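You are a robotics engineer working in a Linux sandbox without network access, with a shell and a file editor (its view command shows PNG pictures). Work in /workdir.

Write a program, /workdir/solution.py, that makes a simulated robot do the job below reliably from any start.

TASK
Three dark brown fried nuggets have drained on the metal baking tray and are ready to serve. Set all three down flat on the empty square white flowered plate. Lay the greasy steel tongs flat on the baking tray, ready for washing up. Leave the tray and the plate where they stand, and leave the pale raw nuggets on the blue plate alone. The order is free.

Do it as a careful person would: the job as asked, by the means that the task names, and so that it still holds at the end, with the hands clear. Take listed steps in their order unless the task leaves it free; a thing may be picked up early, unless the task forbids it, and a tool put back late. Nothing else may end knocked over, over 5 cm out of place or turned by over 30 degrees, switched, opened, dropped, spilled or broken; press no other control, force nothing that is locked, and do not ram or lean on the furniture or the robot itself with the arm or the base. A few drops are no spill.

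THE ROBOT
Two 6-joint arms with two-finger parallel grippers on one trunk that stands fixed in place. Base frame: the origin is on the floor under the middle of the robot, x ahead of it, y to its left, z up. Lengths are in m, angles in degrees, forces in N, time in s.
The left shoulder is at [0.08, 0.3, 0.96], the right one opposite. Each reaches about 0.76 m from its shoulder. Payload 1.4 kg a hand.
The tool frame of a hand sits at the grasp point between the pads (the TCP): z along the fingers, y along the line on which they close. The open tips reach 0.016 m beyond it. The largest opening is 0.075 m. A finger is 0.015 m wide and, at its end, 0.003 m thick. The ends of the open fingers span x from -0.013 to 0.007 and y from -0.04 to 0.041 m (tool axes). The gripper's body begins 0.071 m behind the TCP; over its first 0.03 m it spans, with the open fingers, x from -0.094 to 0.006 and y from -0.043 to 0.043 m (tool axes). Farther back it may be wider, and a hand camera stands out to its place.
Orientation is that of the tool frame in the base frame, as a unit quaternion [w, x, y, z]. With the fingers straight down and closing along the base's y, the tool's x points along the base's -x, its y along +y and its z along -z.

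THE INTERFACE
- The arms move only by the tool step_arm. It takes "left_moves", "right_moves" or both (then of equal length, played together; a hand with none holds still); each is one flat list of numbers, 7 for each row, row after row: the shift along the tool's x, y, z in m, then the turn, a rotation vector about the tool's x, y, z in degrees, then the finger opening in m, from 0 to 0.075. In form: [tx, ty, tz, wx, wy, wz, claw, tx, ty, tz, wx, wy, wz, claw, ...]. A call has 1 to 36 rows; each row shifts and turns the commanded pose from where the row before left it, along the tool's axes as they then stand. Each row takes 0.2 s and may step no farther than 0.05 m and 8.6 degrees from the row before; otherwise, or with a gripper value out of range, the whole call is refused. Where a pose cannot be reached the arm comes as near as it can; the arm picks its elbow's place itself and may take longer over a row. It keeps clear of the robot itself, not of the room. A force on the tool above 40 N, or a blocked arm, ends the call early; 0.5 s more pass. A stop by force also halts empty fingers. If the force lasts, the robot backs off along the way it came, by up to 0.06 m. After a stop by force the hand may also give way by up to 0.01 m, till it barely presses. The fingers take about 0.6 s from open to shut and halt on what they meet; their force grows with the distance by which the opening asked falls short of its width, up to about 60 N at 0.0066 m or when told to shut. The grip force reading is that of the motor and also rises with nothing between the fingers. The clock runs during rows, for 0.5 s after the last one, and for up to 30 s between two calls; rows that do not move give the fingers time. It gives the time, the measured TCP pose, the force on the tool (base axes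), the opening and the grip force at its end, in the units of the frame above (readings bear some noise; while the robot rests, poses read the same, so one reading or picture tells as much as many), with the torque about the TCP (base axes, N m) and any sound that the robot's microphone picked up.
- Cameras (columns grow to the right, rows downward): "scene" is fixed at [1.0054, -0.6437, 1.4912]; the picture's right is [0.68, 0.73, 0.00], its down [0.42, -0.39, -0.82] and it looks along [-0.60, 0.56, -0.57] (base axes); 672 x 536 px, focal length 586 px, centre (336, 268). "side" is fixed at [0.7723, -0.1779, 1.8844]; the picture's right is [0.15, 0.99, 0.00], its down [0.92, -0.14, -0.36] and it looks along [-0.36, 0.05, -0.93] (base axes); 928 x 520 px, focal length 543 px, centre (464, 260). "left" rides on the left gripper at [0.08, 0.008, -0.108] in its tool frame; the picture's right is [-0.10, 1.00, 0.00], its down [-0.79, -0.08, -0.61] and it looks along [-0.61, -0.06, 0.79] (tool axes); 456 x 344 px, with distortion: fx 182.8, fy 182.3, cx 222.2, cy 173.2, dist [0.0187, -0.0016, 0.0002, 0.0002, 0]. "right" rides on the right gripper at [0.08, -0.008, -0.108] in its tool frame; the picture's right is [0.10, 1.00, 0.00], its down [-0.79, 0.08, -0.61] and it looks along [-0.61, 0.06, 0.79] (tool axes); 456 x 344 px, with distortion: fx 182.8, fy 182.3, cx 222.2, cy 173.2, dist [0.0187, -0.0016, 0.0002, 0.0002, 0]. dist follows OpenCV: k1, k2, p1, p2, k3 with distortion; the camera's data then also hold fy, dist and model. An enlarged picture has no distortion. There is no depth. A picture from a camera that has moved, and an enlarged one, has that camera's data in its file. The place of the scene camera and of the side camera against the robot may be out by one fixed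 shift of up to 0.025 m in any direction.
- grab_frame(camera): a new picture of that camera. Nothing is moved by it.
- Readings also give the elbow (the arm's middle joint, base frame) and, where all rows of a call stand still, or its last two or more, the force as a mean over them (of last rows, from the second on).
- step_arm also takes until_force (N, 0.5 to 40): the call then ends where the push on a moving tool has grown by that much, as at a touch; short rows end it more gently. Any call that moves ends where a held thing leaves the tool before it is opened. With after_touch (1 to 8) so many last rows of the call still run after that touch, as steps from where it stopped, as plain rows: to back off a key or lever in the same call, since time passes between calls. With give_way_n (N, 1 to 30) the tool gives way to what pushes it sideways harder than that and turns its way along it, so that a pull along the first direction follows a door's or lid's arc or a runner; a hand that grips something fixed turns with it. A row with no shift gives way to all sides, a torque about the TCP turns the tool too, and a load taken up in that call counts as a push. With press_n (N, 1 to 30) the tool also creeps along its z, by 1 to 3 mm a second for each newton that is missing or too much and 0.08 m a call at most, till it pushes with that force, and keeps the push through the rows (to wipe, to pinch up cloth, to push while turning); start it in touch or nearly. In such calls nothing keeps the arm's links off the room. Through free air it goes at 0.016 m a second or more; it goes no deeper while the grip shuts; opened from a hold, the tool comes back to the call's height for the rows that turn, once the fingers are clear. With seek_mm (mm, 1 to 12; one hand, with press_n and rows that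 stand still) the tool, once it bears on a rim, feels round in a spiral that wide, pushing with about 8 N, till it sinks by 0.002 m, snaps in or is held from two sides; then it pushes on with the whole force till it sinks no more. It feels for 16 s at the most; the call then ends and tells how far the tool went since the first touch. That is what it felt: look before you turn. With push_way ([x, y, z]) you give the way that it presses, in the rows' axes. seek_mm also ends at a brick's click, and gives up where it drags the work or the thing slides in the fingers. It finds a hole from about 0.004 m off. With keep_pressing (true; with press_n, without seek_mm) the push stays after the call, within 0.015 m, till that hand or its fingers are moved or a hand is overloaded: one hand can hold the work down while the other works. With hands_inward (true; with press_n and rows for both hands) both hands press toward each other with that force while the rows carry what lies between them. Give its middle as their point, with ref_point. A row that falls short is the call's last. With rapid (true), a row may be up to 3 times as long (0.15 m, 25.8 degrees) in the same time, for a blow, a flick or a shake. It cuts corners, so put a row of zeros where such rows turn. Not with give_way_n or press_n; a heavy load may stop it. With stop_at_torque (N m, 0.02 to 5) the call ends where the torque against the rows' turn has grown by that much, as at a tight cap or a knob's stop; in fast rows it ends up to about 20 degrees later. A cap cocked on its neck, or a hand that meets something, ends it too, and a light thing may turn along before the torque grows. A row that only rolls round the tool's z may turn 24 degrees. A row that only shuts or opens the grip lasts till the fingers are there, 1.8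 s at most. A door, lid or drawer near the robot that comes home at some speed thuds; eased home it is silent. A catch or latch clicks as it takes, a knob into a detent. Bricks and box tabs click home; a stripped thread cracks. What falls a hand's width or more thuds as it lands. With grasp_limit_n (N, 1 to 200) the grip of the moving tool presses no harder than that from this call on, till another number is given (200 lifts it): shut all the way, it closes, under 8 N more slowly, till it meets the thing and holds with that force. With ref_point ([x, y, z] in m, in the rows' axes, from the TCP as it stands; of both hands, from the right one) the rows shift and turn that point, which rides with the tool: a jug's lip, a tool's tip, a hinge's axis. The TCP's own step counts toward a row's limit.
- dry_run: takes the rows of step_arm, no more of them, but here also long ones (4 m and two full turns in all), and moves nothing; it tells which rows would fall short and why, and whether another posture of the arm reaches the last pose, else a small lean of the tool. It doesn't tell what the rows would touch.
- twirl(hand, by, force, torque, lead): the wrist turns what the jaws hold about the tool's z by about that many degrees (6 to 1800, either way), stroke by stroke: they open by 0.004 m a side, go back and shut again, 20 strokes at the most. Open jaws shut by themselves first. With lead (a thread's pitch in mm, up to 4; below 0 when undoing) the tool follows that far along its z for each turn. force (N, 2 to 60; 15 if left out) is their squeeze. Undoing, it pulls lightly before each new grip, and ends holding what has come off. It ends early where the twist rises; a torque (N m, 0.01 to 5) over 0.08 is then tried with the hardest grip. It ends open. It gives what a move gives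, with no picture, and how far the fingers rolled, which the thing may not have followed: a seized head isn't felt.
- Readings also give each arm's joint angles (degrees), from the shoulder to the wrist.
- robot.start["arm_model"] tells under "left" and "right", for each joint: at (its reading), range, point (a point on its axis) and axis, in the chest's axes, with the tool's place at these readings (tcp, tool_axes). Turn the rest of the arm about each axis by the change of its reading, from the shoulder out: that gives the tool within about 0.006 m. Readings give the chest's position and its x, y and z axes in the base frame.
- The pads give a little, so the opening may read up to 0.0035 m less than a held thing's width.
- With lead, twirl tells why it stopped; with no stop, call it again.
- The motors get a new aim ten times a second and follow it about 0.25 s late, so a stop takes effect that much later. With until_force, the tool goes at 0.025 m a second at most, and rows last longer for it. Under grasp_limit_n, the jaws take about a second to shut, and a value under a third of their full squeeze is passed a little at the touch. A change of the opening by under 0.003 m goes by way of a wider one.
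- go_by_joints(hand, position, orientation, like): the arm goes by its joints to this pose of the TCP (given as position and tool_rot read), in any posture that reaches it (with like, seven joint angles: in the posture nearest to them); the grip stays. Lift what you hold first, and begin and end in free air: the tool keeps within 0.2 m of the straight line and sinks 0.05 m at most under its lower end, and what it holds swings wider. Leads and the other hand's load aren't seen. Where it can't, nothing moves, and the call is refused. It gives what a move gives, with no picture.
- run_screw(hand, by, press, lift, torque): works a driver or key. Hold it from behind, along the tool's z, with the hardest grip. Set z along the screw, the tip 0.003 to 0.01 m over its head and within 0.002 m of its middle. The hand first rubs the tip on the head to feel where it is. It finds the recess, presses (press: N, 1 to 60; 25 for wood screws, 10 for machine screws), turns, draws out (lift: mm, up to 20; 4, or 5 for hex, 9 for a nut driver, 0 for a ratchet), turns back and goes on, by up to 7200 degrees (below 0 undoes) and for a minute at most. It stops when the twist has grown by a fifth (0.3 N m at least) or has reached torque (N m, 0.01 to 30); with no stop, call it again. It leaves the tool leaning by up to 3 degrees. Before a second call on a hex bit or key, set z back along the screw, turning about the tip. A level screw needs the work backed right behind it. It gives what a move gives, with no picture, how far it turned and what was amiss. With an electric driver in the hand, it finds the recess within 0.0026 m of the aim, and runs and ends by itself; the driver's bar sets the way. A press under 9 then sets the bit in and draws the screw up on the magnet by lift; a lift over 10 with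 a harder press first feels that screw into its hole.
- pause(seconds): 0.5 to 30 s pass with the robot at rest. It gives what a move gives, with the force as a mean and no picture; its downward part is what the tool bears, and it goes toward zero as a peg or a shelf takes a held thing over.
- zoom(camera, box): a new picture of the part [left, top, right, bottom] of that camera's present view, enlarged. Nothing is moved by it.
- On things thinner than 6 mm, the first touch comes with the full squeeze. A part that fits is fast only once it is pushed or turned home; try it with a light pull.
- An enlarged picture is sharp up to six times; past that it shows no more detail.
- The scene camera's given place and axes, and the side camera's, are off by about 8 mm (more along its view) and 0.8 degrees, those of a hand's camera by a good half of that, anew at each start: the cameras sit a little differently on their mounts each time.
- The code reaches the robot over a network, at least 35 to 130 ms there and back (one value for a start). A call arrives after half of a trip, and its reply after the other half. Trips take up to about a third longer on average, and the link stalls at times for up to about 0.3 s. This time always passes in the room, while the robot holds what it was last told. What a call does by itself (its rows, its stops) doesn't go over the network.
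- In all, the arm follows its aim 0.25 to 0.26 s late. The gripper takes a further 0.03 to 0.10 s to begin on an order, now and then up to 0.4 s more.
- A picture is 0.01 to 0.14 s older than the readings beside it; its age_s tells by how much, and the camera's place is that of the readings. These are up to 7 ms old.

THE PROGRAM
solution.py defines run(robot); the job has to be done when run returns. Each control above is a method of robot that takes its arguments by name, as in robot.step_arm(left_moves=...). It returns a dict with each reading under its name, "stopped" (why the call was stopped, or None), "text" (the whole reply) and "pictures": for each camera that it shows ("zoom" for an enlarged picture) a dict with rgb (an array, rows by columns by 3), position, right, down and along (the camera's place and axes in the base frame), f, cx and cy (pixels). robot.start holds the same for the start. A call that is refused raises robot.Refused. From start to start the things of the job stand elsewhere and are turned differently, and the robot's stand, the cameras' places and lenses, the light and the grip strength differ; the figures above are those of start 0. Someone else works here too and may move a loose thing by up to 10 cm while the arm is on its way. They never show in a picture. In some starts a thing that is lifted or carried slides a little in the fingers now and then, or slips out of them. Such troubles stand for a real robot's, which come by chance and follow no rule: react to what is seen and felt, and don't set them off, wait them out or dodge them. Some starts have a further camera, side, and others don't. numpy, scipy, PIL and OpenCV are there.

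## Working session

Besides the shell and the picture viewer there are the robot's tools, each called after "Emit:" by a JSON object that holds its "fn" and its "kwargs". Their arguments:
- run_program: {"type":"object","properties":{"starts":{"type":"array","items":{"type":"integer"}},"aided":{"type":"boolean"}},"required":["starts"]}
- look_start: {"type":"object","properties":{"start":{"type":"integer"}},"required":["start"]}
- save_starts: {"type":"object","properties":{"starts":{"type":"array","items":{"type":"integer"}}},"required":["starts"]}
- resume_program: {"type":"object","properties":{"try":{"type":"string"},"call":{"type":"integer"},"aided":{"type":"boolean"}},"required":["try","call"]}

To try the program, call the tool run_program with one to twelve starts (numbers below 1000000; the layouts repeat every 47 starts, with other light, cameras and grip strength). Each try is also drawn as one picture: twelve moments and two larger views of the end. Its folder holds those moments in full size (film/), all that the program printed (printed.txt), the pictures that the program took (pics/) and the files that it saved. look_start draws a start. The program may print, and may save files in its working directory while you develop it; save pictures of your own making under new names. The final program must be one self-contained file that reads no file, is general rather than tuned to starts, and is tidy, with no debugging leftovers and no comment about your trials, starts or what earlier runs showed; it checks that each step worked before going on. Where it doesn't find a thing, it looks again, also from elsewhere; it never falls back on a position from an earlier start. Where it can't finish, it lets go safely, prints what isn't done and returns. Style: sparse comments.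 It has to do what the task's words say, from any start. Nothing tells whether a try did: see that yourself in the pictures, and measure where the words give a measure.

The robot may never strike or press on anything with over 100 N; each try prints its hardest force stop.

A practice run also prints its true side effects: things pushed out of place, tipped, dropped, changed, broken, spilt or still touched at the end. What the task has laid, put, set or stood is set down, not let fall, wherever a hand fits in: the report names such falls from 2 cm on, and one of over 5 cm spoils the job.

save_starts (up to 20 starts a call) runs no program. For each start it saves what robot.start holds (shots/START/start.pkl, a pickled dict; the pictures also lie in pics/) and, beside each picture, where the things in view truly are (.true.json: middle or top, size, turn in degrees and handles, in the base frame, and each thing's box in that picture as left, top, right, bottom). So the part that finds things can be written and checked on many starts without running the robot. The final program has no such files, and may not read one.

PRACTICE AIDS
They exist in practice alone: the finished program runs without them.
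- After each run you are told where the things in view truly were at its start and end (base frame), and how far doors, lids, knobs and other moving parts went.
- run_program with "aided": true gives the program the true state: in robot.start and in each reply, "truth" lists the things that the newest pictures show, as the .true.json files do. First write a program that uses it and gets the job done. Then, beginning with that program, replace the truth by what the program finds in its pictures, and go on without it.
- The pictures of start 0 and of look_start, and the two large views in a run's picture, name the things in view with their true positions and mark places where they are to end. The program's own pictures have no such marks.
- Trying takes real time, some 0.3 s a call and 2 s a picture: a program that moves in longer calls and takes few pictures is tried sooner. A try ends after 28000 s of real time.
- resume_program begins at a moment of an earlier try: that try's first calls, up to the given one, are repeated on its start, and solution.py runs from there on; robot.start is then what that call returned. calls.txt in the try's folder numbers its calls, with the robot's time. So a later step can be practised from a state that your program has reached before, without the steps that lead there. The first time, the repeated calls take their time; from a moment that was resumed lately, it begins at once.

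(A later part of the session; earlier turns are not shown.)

```bash
cd /workdir/dev; cat b_see.py b_tongs.py
```

```text
# ---------------------------------------------------------------- seeing

class View:
    """A picture with its camera; `shift` corrects the camera's place."""

    def __init__(self, picture, shift=(0, 0, 0)):
        self.rgb = np.asarray(picture["rgb"])
        self.eye = np.asarray(picture["position"], float) + shift
        self.axes = np.array([picture[k] for k in ("right", "down", "along")], float)
        self.f = np.array([picture["f"], picture.get("fy", picture["f"])], float)
        self.centre = np.array([picture["cx"], picture["cy"]], float) - 0.5
        self.k = np.array(picture["dist"][:2] if "dist" in picture else (0, 0), float)
        self.log = np.log(self.rgb.astype(np.float32) + 6)
        self.warm = blur(self.log[..., 0] - self.log[..., 2], 0.7)
        self.clear = np.ones(self.rgb.shape[:2], bool)

    def project(self, points):
        d = (np.asarray(points) - self.eye) @ self.axes.T
        n = d[..., :2] / np.maximum(d[..., 2:], 1e-3)
        r2 = np.minimum((n * n).sum(-1, keepdims=True), 4)
        return self.centre + self.f * n * (1 + self.k[0] * r2 + self.k[1] * r2 * r2)

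    def rays(self, pixels):
        n = seen = (np.asarray(pixels, float) - self.centre) / self.f
        for _ in range(3):
            r2 = (n * n).sum(-1, keepdims=True)
            n = seen / (1 + self.k[0] * r2 + self.k[1] * r2 * r2)
        d = at(n, 1.0) @ self.axes
        return d / np.linalg.norm(d, axis=-1, keepdims=True)

    def hit(self, rays, z):
        return self.eye[:2] + rays[..., :2] * (z - self.eye[2]) / np.minimum(rays[..., 2:], -1e-3)

    def sample(self, image, points):
        uv = np.clip(self.project(points), -1e4, 1e4).astype(np.float32)
        return cv2.remap(image.astype(np.float32), uv[..., 0], uv[..., 1], cv2.INTER_LINEAR)

    def top(self, z, box, res):
        """Log colours seen from above on the plane z, where they are valid, and the cells' places."""
        grid = np.dstack(np.meshgrid(np.arange(box[0], box[1], res), np.arange(box[2], box[3], res), indexing="ij"))
        valid = self.sample(self.clear, at(grid, z)) > 0.999
        return self.sample(self.log, at(grid, z)), valid, grid

    def neutral(self):
        """Warmth (log red over blue) of the pale surfaces, which carries the colour cast."""
        light = self.log[..., 1]
        pale = (light > np.percentile(light, 55)) & (self.warm > -0.1) & (self.warm < 0.7)
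        return float(np.median(self.warm[pale])) if pale.any() else 0.25


def edge_field(image, valid, soft):
    """Edge direction as a doubled angle, with a strength that saturates."""
    light = image.mean(-1)
    channels = (light, 2.5 * (image[..., 0] - image[..., 2]))
    field, energy = 0, 0
    for channel in channels:
        g = blur(channel, 0.8)
        g = (cv2.Sobel(g, cv2.CV_32F, 1, 0) * 1j + cv2.Sobel(g, cv2.CV_32F, 0, 1)) / 8
        field, energy = field + g * g, energy + abs(g) ** 2
    return field / (energy + soft ** 2) * cv2.erode(valid.astype(np.uint8), np.ones((7, 7)))


def rounded_box(half, radius, step=0.003):
    t = np.radians(np.arange(0, 91, 10))
    corner = half - radius + radius * np.c_[np.cos(t), np.sin(t)]
    line = np.vstack([corner, corner[::-1] * [-1, 1], -corner, corner[::-1] * [1, -1], corner[:1]])
    s = np.r_[0, np.cumsum(gap(line[1:], line[:-1]))]
    even = np.arange(0, s[-1], step)
    return np.c_[np.interp(even, s, line[:, 0]), np.interp(even, s, line[:, 1])]


def superellipse(half, power, count=240):
    t = np.arange(count) * 2 * np.pi / count
    d = np.c_[np.cos(t), np.sin(t)]
    return half * d / (abs(d) ** power).sum(1, keepdims=True) ** (1 / power)


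def normals(outline):
    t = np.roll(outline, -1, 0) - np.roll(outline, 1, 0)
    return np.c_[t[:, 1], -t[:, 0]] / np.linalg.norm(t, axis=1, keepdims=True)


TRAY_WALL = rounded_box(TRAY_OUTER - 0.007, 0.016)
PLATE_LINE = superellipse(PLATE_OUTER, 3.6)


def tray_edges(view, tray):
    """Outer rim and border of the visible floor, each with the side on which it is quiet."""
    crease = at(rounded_box(TRAY_FLAT + 0.0025, 0.012), TRAY_FLOOR)
    outward = normals(crease[:, :2])
    steep = ((local(tray, view.eye[:2]) - crease[:, :2]) * outward).sum(1) / (view.eye[2] - TRAY_FLOOR)
    crease[steep > 0.7] += at(outward * 0.009, 0.013)[steep > 0.7]
    rim = rounded_box(TRAY_OUTER - 0.0005, 0.024)
    return [(at(rim, TRAY_RIM - 0.002), normals(rim), 1), (crease, outward, -1)]


def plate_edges():
    return [(at(PLATE_LINE, PLATE_RIM - 0.001), normals(PLATE_LINE), -1)]


def match_outline(field, outline, yaws, res, weight=1):
    """Best cell, turn and score of a closed outline in an edge field."""
    shape = [fft.next_fast_len(n + int(abs(outline).max() * 1.3 / res)) for n in field.shape]
    spectrum = fft.fft2(field.astype(np.complex64), shape)
    normal = normals(outline) @ [1, 1j]
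    best = ((0, 0), 0.0, -1.0)
    for yaw in yaws:
        cells = np.round(outline @ rot2(yaw).T / res).astype(int)
        template = np.zeros(shape, np.complex64)
        np.add.at(template, tuple(cells.T), (normal * np.exp(1j * np.radians(yaw))) ** 2 / len(outline))
        score = fft.ifft2(spectrum * fft.fft2(template).conj()).real[:field.shape[0], :field.shape[1]]
        score = blur(score, 0.7) * weight
        cell = np.unravel_index(score.argmax(), score.shape)
        if score[cell] > best[2]:
            best = (cell, float(yaw), float(score[cell]))
    return best


def find_outline(view, outline, z, period, box, soft, weigh=None, tray=None):
    image, valid, grid = view.top(z, box, 0.0025)
    if tray:
        valid &= (abs(local(tray, grid)) > TRAY_OUTER).any(-1)
    field = edge_field(image, valid, soft)
    field = (blur(field.real, 1) + 1j * blur(field.imag, 1))[::2, ::2]
    grid = grid[::2, ::2]
    cell, yaw, score = match_outline(field, outline, np.arange(0, period, 3), 0.005, weigh(grid) if weigh else 1)
    return Thing(grid[cell], wrap(yaw, period), score)


def snap(view, thing, edges, soft, spread=(0.008, 0.008, 2, 0.015, 0.5, 0.5)):
    """Refine x, y, yaw, height and two tilts so that the model's edges lie on the picture's edges."""
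    body = np.vstack([line for line, _, _ in edges]) - COUNTER * UP
    outward = at(np.vstack([normal * quiet for _, normal, quiet in edges]) @ rot2(thing.yaw).T, 0.0)
    spread = np.array(spread, float)

    def placed(p):
        turn = Rotation.from_euler("zxy", [thing.yaw + p[2], p[4], p[5]], degrees=True)
        return turn.apply(body) + at(thing.xy + p[:2], COUNTER + p[3])

    points = placed(np.zeros(6))
    offsets = np.arange(-40, 41) * 0.001
    along = np.cross(UP, outward)
    strip = points[:, None] + offsets[:, None] * outward[:, None]
    colour = np.mean([view.sample(view.log, strip + t * along[:, None]) for t in (-0.001, 0, 0.001)], 0)
    slope = np.gradient(cv2.blur(colour, (1, 7)), axis=1)
    energy = slope.mean(-1) ** 2 + (2.5 * (slope[..., 0] - slope[..., 2])) ** 2
    seen = cv2.erode((view.sample(view.clear, strip) > 0.999).astype(np.uint8), np.ones((7, 9)))
    edge = (energy / (soft ** 2 + energy)).astype(np.float32)
    kernel = np.r_[np.zeros(10), 0.3, 0.4, 0.3, 0, np.full(9, -1 / 9)].astype(np.float32)
    strength = cv2.filter2D(edge, -1, kernel[None], borderType=cv2.BORDER_REPLICATE) * seen

    def slide(p):
        moved = view.hit(placed(p) - view.eye, points[:, 2:])
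        return ((moved - points[:, :2]) * outward[:, :2]).sum(1) / 0.001

    jacobian = np.array([slide(step) * 10 for step in np.diag(spread / 10)])
    rng = np.random.default_rng(0)
    mean, cov = np.zeros(6), np.eye(6)
    for smooth in (3, 2.5, 2, 1.5, 1, 1, 0.7, 0.7, 0.7):
        table = cv2.GaussianBlur(strength, (15, 1), smooth)
        tries = rng.multivariate_normal(mean, cov, 1500)
        cells = np.clip(np.round(tries @ jacobian).astype(int) + 40, 0, 80)
        support = table[np.arange(len(points)), cells].mean(1)
        elite = tries[np.argsort(0.002 * (tries ** 2).sum(1) - support)[:60]]
        mean, cov = elite.mean(0), 1.5 * np.cov(elite.T) + 1e-5 * np.eye(6)
    p = mean * spread
    return Thing(thing.xy + p[:2], thing.yaw + p[2], float(support.max() / max(seen[:, 40].mean(), 0.3))), p[3:]


def find_tray(view, box=WORKSPACE):
    return find_outline(view, TRAY_WALL, (TRAY_FLOOR + TRAY_RIM) / 2, 180, box, 0.015)


def find_plate(view, tray, box=WORKSPACE):
    """The square outline round a white rim and an oil-yellowed middle."""
    neutral, bright = view.neutral(), np.percentile(view.log[..., 1], 80)

    def weigh(grid):
        points = at(grid, PLATE_FLOOR + 0.01)
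        warmth = view.sample(view.warm - neutral, points)
        white = (warmth > -0.4) & (warmth < 0.1) & (view.sample(view.log[..., 1], points) > bright - 0.6)
        seen = view.sample(view.clear, points)
        radius = np.hypot(*np.mgrid[-24:25, -24:25]) * 0.005

        def mean(image, zone):
            return cv2.filter2D(image * seen, -1, zone / zone.sum()) / (cv2.filter2D(seen, -1, zone / zone.sum()) + 0.02)

        middle, rim = radius < 0.065, (radius > 0.09) & (radius < 0.115)
        warmth = np.clip(warmth, -0.3, 0.2)
        stained = np.clip((mean(warmth, middle) - mean(warmth, rim)) / 0.1, 0, 1)
        beside_tray = (abs(local(tray, grid)) > TRAY_OUTER + 0.1).any(-1)
        return np.clip(mean(white, rim) / 0.4 - 1, 0, 1) * (0.75 + 0.25 * stained) * beside_tray

    return find_outline(view, PLATE_LINE, PLATE_RIM - 0.001, 90, box, 0.008, weigh, tray)


def nugget_cover(eye, rays, pose, size):
    """How far each ray passes inside an ellipsoid, in units of its size."""
    frame = np.eye(3)
    frame[:2, :2] = rot2(pose[2])
    frame = frame / (NUGGET * size)
    o, d = (at(pose[:2], NUGGET_Z) - eye) @ frame, rays @ frame
    return 1 - np.sqrt(np.maximum(o @ o - (d @ o) ** 2 / (d * d).sum(1), 1e-9))


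def fit_nuggets(view, crust, blob, count):
    """Fit `count` ellipsoids to one blob. Gives their poses, their size and the overlap."""
    inside = np.argwhere(blob)[:, ::-1]
    radius = np.sqrt(len(inside) / count / np.pi)
    near = cv2.distanceTransform((~blob).astype(np.uint8), cv2.DIST_L2, 3) < 0.6 * radius
    stride = max(1, int(radius / 12))
    pixels = np.argwhere((near & view.clear)[::stride, ::stride])[:, ::-1] * stride
    rays, target = view.rays(pixels), crust[pixels[:, 1], pixels[:, 0]]
    target = target * cv2.dilate(blob.astype(np.uint8), np.ones((5, 5)))[pixels[:, 1], pixels[:, 0]]
    cv2.setRNGSeed(0)
    _, labels, _ = cv2.kmeans(inside.astype(np.float32), count, None, (cv2.TERM_CRITERIA_MAX_ITER, 20, 0), 3,
                              cv2.KMEANS_PP_CENTERS)
    spots = [view.hit(view.rays(inside[labels[:, 0] == i].mean(0)), NUGGET_Z) for i in range(count)]

    def model(p):
        cover = np.max([nugget_cover(view.eye, rays, q, p[0]) for q in p[1:].reshape(-1, 3)], 0)
        return 0.5 + 0.5 * np.tanh(cover / 0.12)

    def misfit(p):
        return np.r_[(model(p) - target) * np.sqrt(count * 300 / len(rays)), (p[0] - 1) / 0.06]

    fits = [least_squares(misfit, np.r_[1, np.c_[spots, [yaw] * count].ravel()], max_nfev=20, ftol=1e-3,
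                          x_scale=[0.1] + [0.005, 0.005, 30] * count) for yaw in (20, 110)]
    p = min(fits, key=lambda fit: fit.cost).x
    a, b = model(p) > 0.5, target > 0.5
    return p[1:].reshape(-1, 3), p[0], (a & b).sum() / max((a | b).sum(), 1)


def find_nuggets(view, box=WORKSPACE):
    """Fried nuggets: warm, rough blobs of the right size that do not lie on blue."""
    warmth = view.warm - view.neutral()
    crust = np.clip((warmth - 0.58) / 0.2 + 0.5, 0, 1) * (view.rgb[..., 0] > 35)
    mask = cv2.morphologyEx(((crust > 0.5) & view.clear).astype(np.uint8), cv2.MORPH_OPEN, np.ones((3, 3)))
    count, labels, stats, middles = cv2.connectedComponentsWithStats(mask, connectivity=4)
    found = []
    for i in np.flatnonzero(stats[1:, cv2.CC_STAT_AREA] > 60) + 1:
        ray = view.rays(middles[i])
        xy = view.hit(ray, NUGGET_Z)
        if not (box[0] < xy[0] < box[1] and box[2] < xy[1] < box[3]):
            continue
        scale = view.f[0] / gap(at(xy, NUGGET_Z), view.eye) / (ray @ view.axes[2]) ** 1.5
        one = np.pi * scale ** 2 * 0.031 * np.hypot(0.031 * ray[2], NUGGET[2] * np.linalg.norm(ray[:2]))
        share = stats[i, cv2.CC_STAT_AREA] / one
        if not 0.3 < share < 3.9:
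            continue
        blob = labels == i
        ring = cv2.distanceTransform((~blob).astype(np.uint8), cv2.DIST_L2, 3) < 0.025 * scale
        core = cv2.distanceTransform(blob.astype(np.uint8), cv2.DIST_L2, 3) > 0.005 * scale
        if not core.any() or (warmth[ring & ~blob] < -0.6).mean() > 0.12:
            continue
        grain = blur(view.log[..., 1], max(0.5, 0.0008 * scale))
        across = [np.gradient(grain, axis=a)[core] * scale * 0.002 for a in (0, 1)]
        rough = np.sqrt(max(np.linalg.eigvalsh(np.cov(across))[0], 0)) if core.sum() > 5 else 0
        if rough < 0.04 or not 0.62 < np.median(warmth[core]) < 1.2:
            continue
        counts = {int(np.clip(round(share + d), 1, 3)) for d in (-0.25, 0.3)}
        fits = [fit_nuggets(view, crust, blob, n) for n in counts]
        poses, size, overlap = max(fits, key=lambda fit: fit[2] - abs(fit[1] - 1) - 0.03 * len(fit[0]))
        score = overlap - max(abs(size - 1) - 0.1, 0)
        found += [Thing(p[:2], wrap(p[2], 180), score) for p in poses]
    return sorted(found, key=lambda n: -n.score)


def sight_frame(ray):
    """Two unit vectors across a line of sight, and the one along it."""
    side = np.cross(ray, UP)
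    frame = np.array([side, np.cross(side, ray), ray])
    return frame / np.linalg.norm(frame, axis=1, keepdims=True)


def track_nuggets(view, poses):
    """Shift and score of the first of the nuggets (middle, axes) in a hand camera's view, and how many others agree."""
    rows, cols = np.gradient(blur(view.log[..., 1], 0.7))
    a, b, c = blur(cols * cols, 2.2), blur(rows * rows, 2.2), blur(cols * rows, 2.2)
    rough = np.sqrt(np.maximum((a + b) / 2 - np.hypot((a - b) / 2, c), 0))
    rough = cv2.morphologyEx(rough, cv2.MORPH_CLOSE, cv2.getStructuringElement(cv2.MORPH_ELLIPSE, (15, 15)))
    crust = np.clip((blur(view.warm, 1.3) - view.neutral() - 0.4) / 0.2, 0, 1) * np.clip(rough / 0.015 - 0.6, 0, 1)
    crust = crust * view.clear
    track_nuggets.crust = crust  #dev
    circle = np.array([way(a) for a in range(0, 360, 9)])

    def outline(middle, axes, radii):
        frame = sight_frame((middle - view.eye) @ axes / NUGGET)
        return np.vstack([middle + r * circle @ frame[:2] * NUGGET @ axes.T for r in radii])

    def covered(points, middle, axes):
        o, d = (middle - view.eye) @ axes / NUGGET, (points - view.eye) @ axes / NUGGET
        return o @ o - (d @ o) ** 2 / (d * d).sum(1) < 1.1

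    def fit(shifts, members, others, inner, outer):
        """How well the members' outlines match at each shift; where other nuggets adjoin them does not count."""
        inside, outside = (np.vstack([outline(*pose, radii) for pose in members]) for radii in (inner, outer))
        free = ~np.any([covered(outside, *pose) for pose in members + others], 0)
        inside, outside = shifts[:, None] + inside, shifts[:, None] + outside[free | (free.sum() < 5)]
        seen = [np.maximum(view.sample(view.clear, points).mean(1), 0.5) for points in (inside, outside)]
        return view.sample(crust, inside).mean(1) / seen[0] - view.sample(crust, outside).mean(1) / seen[1]

    coarse = choices(*[np.arange(-0.064, 0.065, 0.004)] * 2, [0])
    support = np.maximum([fit(coarse, [pose], poses, (0.4, 0.7), (1.35,)) for pose in poses], 0) ** 2
    shift = coarse[(support.sum(0) + 0.3 * support[0] - 90 * (coarse ** 2).sum(1)).argmax()]

    # The nugget's apparent size tells its distance, and so how low the hand hangs.
    loose, tight = ((0.7, 0.8, 0.9), (1.1, 1.2, 1.3)), ((0.82, 0.88, 0.94), (1.06, 1.12, 1.18))
    turns = Rotation.from_euler("zx", choices((-12, 0, 12), (-18, 0, 18) if poses[0][1][2, 2] < 0.98 else [0]), degrees=True)
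    none = np.zeros((1, 3))
    for across, along, rings in ((0.01, 0.048, loose), (0.004, 0.016, tight)):
        (middle, axes), *others = [(m + shift, a) for m, a in poses]
        group = [pose for pose in others if covered(outline(middle, axes, (1.2,)), *pose).mean() > 0.2]
        if rings is tight:
            axes = max(axes @ turns.as_matrix(), key=lambda a: fit(none, [(middle, a)], others, *loose)[0])
        steps = choices(*[np.linspace(-across, across, 11)] * 2, np.linspace(-along, along, 17)) @ sight_frame(middle - view.eye)
        scores = fit(steps, [(middle, axes)] + group, others, *rings)
        scores -= 20 * np.maximum(abs(shift[2] + steps[:, 2] - 0.006) - 0.018, 0)
        step = steps[np.argsort(-scores)[:10]].mean(0)
        shift = shift + step
    nearby = choices(*[np.arange(-0.012, 0.013, 0.002)] * 2, [0]) + step
    agreeing = sum(fit(nearby, [pose], others + [(middle, axes)], *loose).max() > 0.5 for pose in others)
    return shift, fit(step[None], [(middle, axes)] + group, others, *loose)[0], agreeing


TONGS_SHAPE = dict(y0=0.015, dy=0.064, h=0.0095, hn=0.0055, hp=0.0155, xs=0.045, xn=0.093, xp=0.124, z=0.9275, dz=0.01, r=0.008, top=0.941, cup=0.0, hx=-0.1455, tip=0.1545, wh=2.0, wb=0.6, wp=1.5, wn=1.0)


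def tongs_half_width(x):
    return 0.015 + 0.064 * x


def tongs_edges(tongs, eye, S=TONGS_SHAPE):
    """Short pieces of the tongs' edges, with weights; x runs from their middle toward the paddles."""
    x = np.r_[np.linspace(-0.138, 0.09, 39), S["tip"] - np.linspace(1, 0, 16) ** 1.5 * 0.06]
    paddle = S["hp"] * np.sqrt(np.maximum(1 - ((x - S["xp"]) / (S["tip"] - S["xp"])) ** 2, 0))
    height = np.maximum(np.interp(x, [S["xs"], S["xn"], 0.11], [S["h"], S["hn"], 0]), paddle)
    hinge = np.array([S["hx"], 0])
    facing = bearing(local(tongs, eye[:2]) - hinge)
    ring = hinge + S["r"] * np.array([way(facing + a) for a in range(-90, 271, 30)])
    lines = [(at(ring, S["top"]), S["wh"]), (at(ring[:7], COUNTER + 0.001), S["wh"])]
    lines += [(at([ring[k]] * 5, np.linspace(COUNTER + 0.001, S["top"], 5)), S["wh"]) for k in (0, 6)]
    for side in (-1, 1):
        y = side * (S["y0"] + S["dy"] * x + S["cup"] * (x > S["xn"]))
        for up, weight in ((1, 1), (-1, S["wb"])):
            line = np.c_[x, y, S["z"] + S["dz"] * x + up * height]
            lines += [(line[:40], weight), (line[39:], weight * S["wp"])]
        beyond = np.linspace(0.162, 0.19, 5)
        lines += [(at(np.c_[x, side * tongs_half_width(x)], 0.928), -S["wn"]) for x in (beyond, -beyond)]
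    return (np.vstack([np.stack([line[:-1], line[1:]], 1) for line, _ in lines]),
            np.concatenate([[weight] * (len(line) - 1) for line, weight in lines]))


def posed(points, thing):
    return at(points[..., :2] @ rot2(thing.yaw).T + thing.xy, points[..., 2])


def fill_pieces(shape, pieces):
    canvas = np.zeros(shape, np.uint8)
    for piece in np.clip(pieces * 16, -3e5, 3e5).astype(np.int32):
        cv2.fillConvexPoly(canvas, cv2.convexHull(piece), 1, shift=4)
    return canvas


def search_tongs(view, tray, box, count=4):
    """Likely poses of the tongs, by matching their edges in a view from above."""
    res = 0.002
    colour, valid, grid = view.top(TONGS_Z, box, res)
    ground = cv2.medianBlur(np.clip(colour * 45, 0, 255).astype(np.uint8), 33) / 45
    warmth = ground[..., 0] - ground[..., 2] - view.neutral()
    plain = (warmth > -0.4) & (warmth < 0.5) & (ground[..., 1] > np.percentile(view.log[..., 1], 80) - 1.3)
    margin = tray_margin(tray, grid)
    plain = cv2.erode((plain | (margin > -0.03)).astype(np.uint8), np.ones((9, 9)))
    field = edge_field(colour, valid, 0.04) * plain * (abs(margin + 0.009) > 0.016)
    field, grid = (blur(field.real, 1) + 1j * blur(field.imag, 1))[::2, ::2], grid[::2, ::2]
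    shape = [fft.next_fast_len(n + 50) for n in field.shape]
    spectrum, found = fft.fft2(field.astype(np.complex64), shape), []
    for yaw in np.arange(-180, 180, 1.5):
        model = Thing(grid.mean((0, 1)), yaw, 0)
        pieces, weights = tongs_edges(model, view.eye)
        flat = view.hit(posed(pieces, model) - view.eye, TONGS_Z) - model.xy
        step = (flat[:, 1] - flat[:, 0]) @ [1, 1j]
        wanted = -step ** 2 / (abs(step) + 1e-9) * weights
        template = np.zeros(shape, np.complex64)
        np.add.at(template, tuple(np.round(flat.mean(1) / res / 2).astype(int).T), wanted / abs(wanted)[weights > 0].sum())
        score = fft.ifft2(spectrum * fft.fft2(template).conj()).real[:field.shape[0], :field.shape[1]]
        found.append(Thing(grid.reshape(-1, 2)[score.argmax()], yaw, float(score.max())))
    best = []
    for pose in sorted(found, key=lambda pose: -pose.score):
        if all(gap(pose.xy, other.xy) > 0.03 or abs(wrap(pose.yaw - other.yaw)) > 5 for other in best):
            best.append(pose)
    return best[:count]


def fit_tongs(view, guess, spread, S=TONGS_SHAPE, soft=0.04, rounds=3):
    """Move the model (along, across, turn, height, two tilts) until its edges lie on the picture's edges."""
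    pieces, weights = tongs_edges(guess, view.eye, S)
    pieces = pieces - TONGS_Z * UP
    x, y, _ = pieces[:, 0].T
    parts = [(y * side > 0) & (abs(x - middle) < 0.05) for side in (-1, 1) for middle in (-0.1, 0, 0.1)]
    field = edge_field(view.log, view.clear, soft)
    fields = [blur(np.dstack([field.real, field.imag]), sigma) for sigma in (3, 2.5, 2, 1.5, 1.2, 1, 0.8, 0.8, 0.8)]
    spread = np.array(spread, float)

    def seen_at(p, points):
        turn = Rotation.from_euler("ZYX", p[:, [2, 4, 5]] + [guess.yaw, 0, 0], degrees=True).as_matrix()
        origin = at(guess.xy + p[:, :2] @ rot2(guess.yaw).T, TONGS_Z + p[:, 3])
        uv = view.project(origin[:, None] + points @ turn.transpose(0, 2, 1))
        return np.clip(uv, -1e4, 1e4).astype(np.float32)

    def descend(mean):
        cov = np.diag([0.5, 1, 1, 1, 1, 1])
        for field in fields:
            start, end = (seen_at(mean[None] * spread, pieces[:, k])[0] for k in (0, 1))
            step = (end - start) @ [1j, 1]
            wanted = -step ** 2 / (abs(step) + 1e-6) * weights
            length = abs(wanted) * (weights > 0)
            tries = rng.multivariate_normal(mean, cov, 500)
            uv = seen_at(tries * spread, pieces.mean(1))
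            found = cv2.remap(field, uv, None, cv2.INTER_LINEAR)
            support = (found[..., 0] @ wanted.real + found[..., 1] @ wanted.imag) / max(length.sum(), 150)
            merit = support - 0.004 * (tries ** 2).sum(1)
            elite = np.argsort(-merit)[:25]
            mean, cov = tries[elite].mean(0), 1.5 * np.cov(tries[elite].T) + 0.01 * cov
        shown = cv2.remap(view.clear.astype(np.float32), uv[elite[:1]], None, cv2.INTER_LINEAR)[0] * (weights > 0)
        each = found[elite[0], :, 0] * wanted.real + found[elite[0], :, 1] * wanted.imag
        weakest = min([each[part].sum() / (shown * length)[part].sum() for part in parts if (shown * length)[part].sum() > 30] or [0])
        whole = each.sum() / max(shown @ length, 150)
        return merit.max(), min(whole, weakest + 0.2) * min(shown.mean() / 0.55, 1), mean * spread

    rng = np.random.default_rng(0)
    _, score, p = max((descend(np.eye(6)[0] * along) for along in np.linspace(-1.3, 1.3, rounds)), key=lambda fit: fit[0])
    fit_tongs.rest = p[3:]  #dev
    return Thing(guess.xy + rot2(guess.yaw) @ p[:2], wrap(guess.yaw + p[2]), float(score), np.clip(p[3], -0.006, 0.014))
```

```bash
cd /workdir/dev; cat d_plan.py; cat sumry.py; ls ../runs | tail -20
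```

```text
# ---------------------------------------------------------------- planning

HOVER, CARRY, TONGS_CARRY = 0.048, 0.041, 0.05
CLUTTER = 0.922
LENS = [(x, y, z) for x, z in ((0.092, -0.106), (0.105, -0.125)) for y in (0, -0.028, 0.028)]
Scene = namedtuple("Scene", "arms tray plate nuggets failed", defaults=((),))
Plan = namedtuple("Plan", "cost arm thing pick pick_angles goal place place_angles")


def tray_margin(tray, xy):
    return (TRAY_FLAT - abs(local(tray, xy))).min(-1)


def plate_radius(plate, xy):
    return (abs(local(plate, xy)) ** 3.6).sum(-1) ** (1 / 3.6)


def floor_height(scene, xy, pad=0.0):
    """Height of counter, tray or plate; `pad` widens their rims."""
    margin, radius = tray_margin(scene.tray, xy), plate_radius(scene.plate, xy)
    tray = np.interp(margin, [-0.022 - pad, -0.018 - pad, pad - 0.012, pad], [0, TRAY_RIM, TRAY_RIM, TRAY_FLOOR])
    plate = np.interp(radius, [0.088 - pad, PLATE_OUTER - pad, PLATE_OUTER + pad, 0.13 + pad],
                      [PLATE_FLOOR, PLATE_RIM, PLATE_RIM, 0])
    return np.maximum(np.maximum(tray, plate), COUNTER)


def hand_points(opening):
    """Corners of the fingers and of the camera in the tool frame."""
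    finger = [(0.007, 0.003, 0.016), (-0.007, 0.003, 0.016), (0.007, 0.009, -0.008), (-0.027, 0.009, -0.01),
              (-0.047, 0.016, -0.035), (-0.07, 0.019, -0.045), (-0.095, 0.015, -0.055), (0.007, 0.016, -0.035)]
    return np.array([(x, side * (opening / 2 + y), z) for x, y, z in finger for side in (-1, 1)] + LENS)


def crowding(scene, nuggets, position, axes, opening):
    """Cost of a hand pose for coming close to rims, nuggets and the low things on the counter."""
    corners = hand_points(opening)
    reach = np.linalg.norm(corners * [1, 0, 1], axis=1)
    points = position[..., None, :] + corners @ np.swapaxes(axes, -1, -2)
    xy, z = points[..., :2], points[..., 2]
    off_dishes = (tray_margin(scene.tray, xy) < 0) & (plate_radius(scene.plate, xy) > PLATE_OUTER)
    ground = np.maximum(floor_height(scene, xy, 0.008), CLUTTER * (off_dishes & (reach > 0.05)))
    short = np.maximum(ground + np.interp(reach, [0.02, 0.06, 0.14], [-0.006, 0.008, 0.016]) - z, 0)
    for nugget in nuggets:
        aside = (np.linalg.norm(local(nugget, xy) / NUGGET[:2], axis=-1) - 1) * 0.03
        above = z - NUGGET_Z - NUGGET[2] - 0.08 * reach
        short = np.maximum(short, np.minimum(0.014 + 0.05 * reach - aside, -above))
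    return (short.max(-1) / 0.006) ** 2


def upward(axes):
    """The way up that runs parallel to the pads, per metre of height."""
    closing = axes[..., 1]
    return (UP - closing * closing[..., 2:]) / (1 - closing[..., 2:] ** 2)


def seated(middle, height, axes):
    """The TCP so high over a nugget's middle, drawn back so that the fingertips do not overshoot it."""
    finger = axes[..., 2]
    return middle + (height[:, None] + 0.006 * finger[..., 2:]) * upward(axes) - 0.006 * finger


def strain(arm, position, axes):
    """Cost of a pose and of the way up from it for lying near the arm's limits."""
    margin = np.min([slack(arm, position + rise, axes) for rise in (0, HOVER * upward(axes), CARRY * UP)], 0)
    return np.where(margin > 0, np.maximum(1 - margin / 0.012, 0) ** 2, np.inf)


def resting(scene, nugget):
    """Middle and axes of a nugget that lies as low as the rims under it allow."""
    tilts = choices(np.arange(-50, 51, 5), np.arange(-25, 26, 5), [nugget.yaw])
    axes = Rotation.from_euler("xyz", tilts, degrees=True).as_matrix()
    ball = Rotation.from_euler("xz", choices(range(0, 100, 12), range(0, 360, 15)), degrees=True).apply(-UP)
    skin = NUGGET * ball / (abs(ball) ** 3).sum(1, keepdims=True) ** (1 / 3) @ axes.transpose(0, 2, 1)
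    heights = (floor_height(scene, nugget.xy + skin[..., :2]) - skin[..., 2]).max(1)
    k = (heights + 2e-5 * abs(tilts[:, :2]).sum(1)).argmin()
    return at(nugget.xy, heights[k]), axes[k]


def nugget_grasps(scene, arm, nugget):
    """Grasps across a nugget's short side: angles, TCP, its height over the nugget's middle, roll against it, cost."""
    middle, lie = resting(scene, nugget)
    options = choices((-180, 0, 180), np.arange(-40, 41, 8), np.arange(-20, 53, 4), np.arange(-32, 33, 4))
    skew, angles = options[:, 1], np.c_[nugget.yaw + options[:, 0] + options[:, 1], options[:, 2:]]
    axes = orient(angles)
    tips = middle + choices((-0.007, 0.007), (-0.04, -0.032, -0.024, 0.024, 0.032, 0.04), [0.016]) @ axes.transpose(0, 2, 1)
    shallow = np.maximum((floor_height(scene, tips[..., :2], 0.003) - tips[..., 2]).max(1) - 0.001, 0)
    tcp = seated(middle, 0.003 + shallow, axes)
    roll = np.degrees(np.arcsin(axes[..., 1] @ lie[:, 2]))
    cost = (skew / 24) ** 2 + (roll / 18) ** 2 + (shallow / 0.008) ** 2 + (shallow / 0.011) ** 6
    cost = cost + ((angles[:, 1] - 10) / 28) ** 2 + strain(arm, tcp, axes)
    for plan in scene.failed:
        if plan.arm is arm and gap(plan.thing.xy, nugget.xy) < 0.025:
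            cost = cost + 3 * np.exp(-(gap(angles, plan.pick_angles) / 20) ** 2)
    keep = np.flatnonzero((cost < 40) & (abs(angles[:, 0]) < 170))
    others = [n for n in scene.nuggets if n is not nugget]
    cost = cost[keep] + crowding(scene, others, tcp[keep], axes[keep], OPEN)
    return angles[keep], tcp[keep], 0.003 + shallow[keep], roll[keep], cost


def plan_nugget(scene, arm, nugget, spots, spot_cost):
    """The cheapest grasp and set-down; spot_cost takes a spot's index and the nugget's final yaws."""
    angles, tcp, above, roll, cost = nugget_grasps(scene, arm, nugget)
    order = np.argsort(cost)
    order = order[np.unique(angles[order, 1:], axis=0, return_index=True)[1]]
    grasp, heading = choices(order, np.arange(-120, 121, 10)).reshape(-1, 2).T
    grasp = grasp.astype(int)
    final, turn = np.c_[heading, angles[grasp, 1], roll[grasp]], heading - angles[grasp, 0]
    others = [n for n in scene.nuggets if n is not nugget]
    best = None
    for i, spot in enumerate(spots if len(order) else []):
        axes = orient(final)
        place = seated(at(spot, floor_height(scene, spot) + NUGGET[2]), above[grasp], axes)
        path = np.linspace(nugget.xy, spot, 30)[5:]
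        passing = sum(np.clip(2 - gap(path, n.xy).min() / 0.03, 0, 0.8) for n in others)
        total = cost[grasp] + strain(arm, place, axes) + spot_cost(i, nugget.yaw + turn) + (turn / 130) ** 2 + passing
        top = np.argsort(total)[:300]
        total = total[top] + crowding(scene, others, place[top], axes[top], 0.066)
        k = top[total.argmin()]
        if total.min() < (best.cost if best else 40):
            goal = Thing(spot, wrap(nugget.yaw + turn[k], 180), 1)
            best = Plan(total.min(), arm, nugget, tcp[grasp[k]], angles[grasp[k]], goal, place[k], final[k])
    return best


def served(scene, nugget):
    """On the plate's flat middle and not leaning on another nugget."""
    def share(a, b):
        return 1 / max(np.linalg.norm(local(a, b.xy) / NUGGET[:2]), 1e-6)

    def well_placed(n):
        return n.score > WELL_SEEN and plate_radius(scene.plate, n.xy) < PLATE_FLAT - 0.004

    neighbours = [n for n in scene.nuggets if n is not nugget and well_placed(n)]
    return well_placed(nugget) and all(share(n, nugget) + share(nugget, n) < 1.2 for n in neighbours)


def server(scene):
    return min(scene.arms, key=lambda arm: arm.span(scene.plate.xy))


def plate_spots(scene, nugget):
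    """Spots on the plate that leave room for the nuggets still to come, far ones first."""
    offsets = choices(*[np.arange(-0.055, 0.056, 0.011)] * 2)
    spots = scene.plate.xy + offsets @ rot2(scene.plate.yaw).T
    distance = server(scene).span(spots)

    def squeeze(a, b):
        return (np.maximum(0.084 - gap(a, b), 0) / 0.009) ** 2

    others = [n for n in scene.nuggets if n is not nugget]
    cost = (plate_radius(scene.plate, spots) / 0.048) ** 6 + (np.maximum(distance - 0.595, 0) / 0.011) ** 2
    cost = cost + sum(squeeze(spots, n.xy) for n in others)
    extra = squeeze(spots[:, None], spots) + cost
    to_come = sum(not served(scene, n) for n in others)
    if to_come == 1:
        cost = cost + extra.min(1)
    elif to_come > 1:
        cost = cost + (extra[:, :, None] + extra[:, None, :] + (extra - cost)).min((1, 2))
    cost = cost - to_come * (distance / 0.05 + gap(spots, scene.tray.xy) / 0.12)
    order = np.argsort(cost)[:12]
    return spots[order], cost[order] - cost.min()


def plan_serving(scene, nugget):
    spots, costs = plate_spots(scene, nugget)
    plans = [plan_nugget(scene, arm, nugget, spots, lambda i, yaws: costs[i]) for arm in scene.arms]
    return min(filter(None, plans), key=lambda plan: plan.cost, default=None)


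def plan_relay(scene, nugget):
    """Lay an awkward nugget down again on the tray, where the hand nearer to the plate takes it easily."""
    base = server(scene).base[:2]
    spots = scene.tray.xy + choices(np.arange(-0.11, 0.06, 0.02), np.arange(-0.06, 0.061, 0.02)) @ rot2(scene.tray.yaw).T
    costs = (np.maximum(gap(spots, base) - 0.54, 0) / 0.04) ** 2
    costs += sum((np.maximum(0.095 - gap(spots, n.xy), 0) / 0.01) ** 2 for n in scene.nuggets if n is not nugget)
    order = np.argsort(costs)[:12]

    def spot_cost(i, yaws):
        return costs[order[i]] + (wrap(yaws - bearing(spots[order[i]] - base), 180) / 45) ** 2

    plans = [plan_nugget(scene, arm, nugget, spots[order], spot_cost) for arm in scene.arms]
    return min(filter(None, plans), key=lambda plan: plan.cost, default=None)


def next_nugget_move(scene):
    """The best plan for a nugget that is not served yet, and the planner that made it."""
    direct = {i: plan_serving(scene, n) for i, n in enumerate(scene.nuggets) if not served(scene, n)}
    options = [(plan.cost, plan, plan_serving) for plan in direct.values() if plan]
    if not any(cost < 5 for cost, _, _ in options):
        for relay in filter(None, (plan_relay(scene, scene.nuggets[i]) for i in direct)):
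            nuggets = [relay.goal if n is relay.thing else n for n in scene.nuggets]
            onward = plan_serving(scene._replace(nuggets=nuggets), relay.goal)
            if onward:
                options.append((1.5 + max(relay.cost, onward.cost), relay, plan_relay))
    if not options:
        raise Setback("no grasp reaches the nuggets that are left")
    return min(options, key=lambda option: option[0])[1:]


def tongs_margins(tray, xy, yaw):
    """How far the tongs lie inside each of the four sides of the tray's flat floor."""
    corners = np.array([[-TONGS_HALF, -0.008], [-TONGS_HALF, 0.008], [TONGS_HALF, -0.027], [TONGS_HALF, 0.027]]) @ [1, 1j]
    points = (xy @ [1, 1j])[..., None] + np.exp(1j * np.radians(yaw))[..., None] * corners
    points = local(tray, np.stack([points.real, points.imag], -1))
    return np.concatenate([TRAY_FLAT - points.max(-2), TRAY_FLAT + points.min(-2)], -1)


def tongs_opening(x):
    return min(2 * tongs_half_width(x) + 0.032, OPEN)


def tongs_tcp(floor, xy, angles):
    """The TCP over xy at which the lower fingertip is just off the floor."""
    axes = orient(angles)
    drop = -0.016 * axes[..., 2, 2] + 0.007 * abs(axes[..., 2, 0]) + 0.02 * abs(axes[..., 2, 1])
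    return at(xy, floor + 0.001) + drop[..., None] * UP


def plan_tongs(scene, tongs):
    """Grip the tongs across their arms, as near to their middle as the reach allows at both places."""
    lay = choices(np.arange(-0.02, 0.021, 0.005), np.arange(-0.08, 0.081, 0.01), np.arange(-36, 37, 4), (0, 180))
    middles, yaws = scene.tray.xy + lay[:, :2] @ rot2(scene.tray.yaw).T, scene.tray.yaw + lay[:, 2] + lay[:, 3]
    margins = tongs_margins(scene.tray, middles, yaws)
    lay_cost = 12 * np.exp(-margins / 0.012).sum(1)
    lay_cost -= lay_cost.min()
    free = margins.min(1) > 0.008
    for nugget in scene.nuggets:
        offset = (nugget.xy - middles) @ [1, 1j] * np.exp(-1j * np.radians(yaws))
        free &= (abs(offset.real) > TONGS_HALF + 0.045) | (abs(offset.imag) > 0.065)
    top_of_tongs = TONGS_Z + 0.028 + floor_height(scene, tongs.xy + np.outer(np.linspace(-0.15, 0.15, 31), way(tongs.yaw))).max() - COUNTER
    best = None
    for x, arm, flip in itertools.product(sorted(np.arange(-0.135, 0.136, 0.0225), key=abs), scene.arms, (0, 180)):
        options = choices(range(-16, 17, 4), range(4, 56, 3), range(-12, 13, 4))
        angles = options + [wrap(tongs.yaw + flip), 0, 0]
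        spot = tongs.xy + x * way(tongs.yaw)
        floors = floor_height(scene, spot + np.outer(np.linspace(-0.55, 0.55, 15) * tongs_opening(x), way(tongs.yaw + 90)))
        tcp, axes = tongs_tcp(floors.max(), spot, angles), orient(angles)
        cost = (x / 0.075) ** 2 + (x / 0.125) ** 8 + (options[:, 0] / 4) ** 2 + (options[:, 2] / 5) ** 2
        cost = cost + (np.ptp(floors) / 0.005) ** 2 + ((options[:, 1] - 10) / 30) ** 2 + strain(arm, tcp, axes)
        cost = cost + crowding(scene, scene.nuggets, tcp, axes, tongs_opening(x))
        lens = tcp + axes @ LENS[0]
        over_tongs = abs(local(tongs, lens[:, :2])[:, 0]) < TONGS_HALF + 0.015
        cost = cost + over_tongs * (np.maximum(top_of_tongs - lens[:, 2], 0) / 0.004) ** 2
        order = np.argsort(cost)[:(cost < (best.cost if best else 80)).sum()]
        order = order[np.sort(np.unique(angles[order, 1:], axis=0, return_index=True)[1])[:40]]
        usable = np.flatnonzero(free & (abs(wrap(yaws + flip)) < 90))
        if not len(order) or not len(usable) or abs(angles[0, 0]) > 150:
            continue
        grasp, laid = choices(order, usable).astype(int).T
        final = np.c_[wrap(yaws[laid] + flip), angles[grasp, 1:]]
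        spots = middles[laid] + x * np.c_[np.cos(np.radians(yaws[laid])), np.sin(np.radians(yaws[laid]))]
        place, axes = tongs_tcp(TRAY_FLOOR, spots, final), orient(final)
        total = cost[grasp] + lay_cost[laid] + strain(arm, place, axes)
        top = np.argsort(total)[:400]
        total = total[top] + crowding(scene, scene.nuggets, place[top], axes[top], tongs_opening(x))
        k = top[total.argmin()]
        if total.min() < (best.cost if best else 80):
            goal = Thing(middles[laid[k]], wrap(yaws[laid[k]]), 1)
            best = Plan(total.min(), arm, tongs, tcp[grasp[k]], angles[grasp[k]], goal, place[k], final[k])
    return best
import glob,os,re
for d in sorted(sum([glob.glob(f'/workdir/runs/{g}') for g in os.environ['R'].split()],[])):
    if not os.path.exists(d+'/log.txt'): print(d,'no log');continue
    L=open(d+'/log.txt').read().splitlines();o=[]
    for l in L:
        c,l=re.match(r'\[(\d+) \d+s\] (.*)',l).groups();l=re.sub(r'\s+',' ',l.strip()).replace('[ ','[').replace(' ]',']')
        mm=lambda s:','.join('%.0f'%(float(x)*1000) for x in s.split())
        if m:=re.match(r'PLAN (\w)\w+ (\S+) pick \[.*?\] \[(.*?)\]',l): o.append('P%s%.1f(%s)'%(m[1],float(m[2]),','.join('%.0f'%float(x) for x in m[3].split())))
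        elif m:=re.match(r'seen \[(.*?)\] (\S+) (\d)',l): o.append(f's[{mm(m[1])}]{float(m[2]):.2f}')
        elif m:=re.match(r'spy down true - read TCP \[(.*?)\]',l): o.append('d['+','.join('%.0f'%float(x) for x in m[1].split())+']')
        elif m:=re.match(r'width (\S+)',l): o.append('w'+mm(m[1]))
        elif m:=re.match(r'(inspect|hover|zoomed) \[(.*?)\] (\S+) (\S+)',l): o.append(f'{m[1][0]}[{mm(m[2])}]{float(m[3]):.0f}/{float(m[4]):.2f}')
        elif m:=re.match(r'TONGS (\w+) rough (\S+) \[.*?\] \S+ (\S+) margin \[(.*?)\]',l): o.append(f'\n   T{m[1]} {m[2]}/{float(m[3]):.2f} m{min(map(float,m[4].split()))*1000:.0f}')
        elif l.startswith('SCENE'): o.append(f'\n   @{c}')
        elif m:=re.match(r"view \[('\w+')\] (\w+)",l): o.append(f'V{m[1]}{m[2]}')
        elif m:=re.match(r'plate \[(.*?)\] (\S+) \[.*?\] (\S+)',l):
            if max(abs(float(x)) for x in m[1].split())>.006:o.append(f'plate[{mm(m[1])}]{m[2]}/{m[3]}')
        elif m:=re.match(r'still \[(.*?)\] (\S+) (\S+)',l):
            if max(abs(float(x)) for x in m[1].split())>.005 or float(m[2])<.75*float(m[3]):o.append(f'still[{mm(m[1])}]{float(m[2]):.2f}/{float(m[3]):.2f}')
        elif m:=re.match(r'anew \[(.*?)\] (\S+)',l):
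            if max(abs(float(x)) for x in m[1].split())>.005:o.append(f'anew[{mm(m[1])}]{float(m[2]):.2f}')
        elif m:=re.match(r'spy (up|over|way|laid) .* z \[(.*?),',l): o.append('%s%.0f'%(m[1][0].upper(),float(m[2])*1000-900))
        elif l.startswith('PRINT'): o.append('<<'+l[6:].replace('Looking again: ','')[:90]+'>>')
        elif l.startswith('STOPPED') and 'None' in l: o.append('REACH')
        elif l.startswith('END'): o.append(l)
    print(d[14:],' '.join(o))
010_start40
011_start2
012_start12
012_start38
012_start40
013_start54
013_start61
013_start71
013_start85
013_start86
013_start89
014_start19
014_start38
014_start61
014_start86
015_start12
015_start38
015_start42
015_start85
015_start86
```

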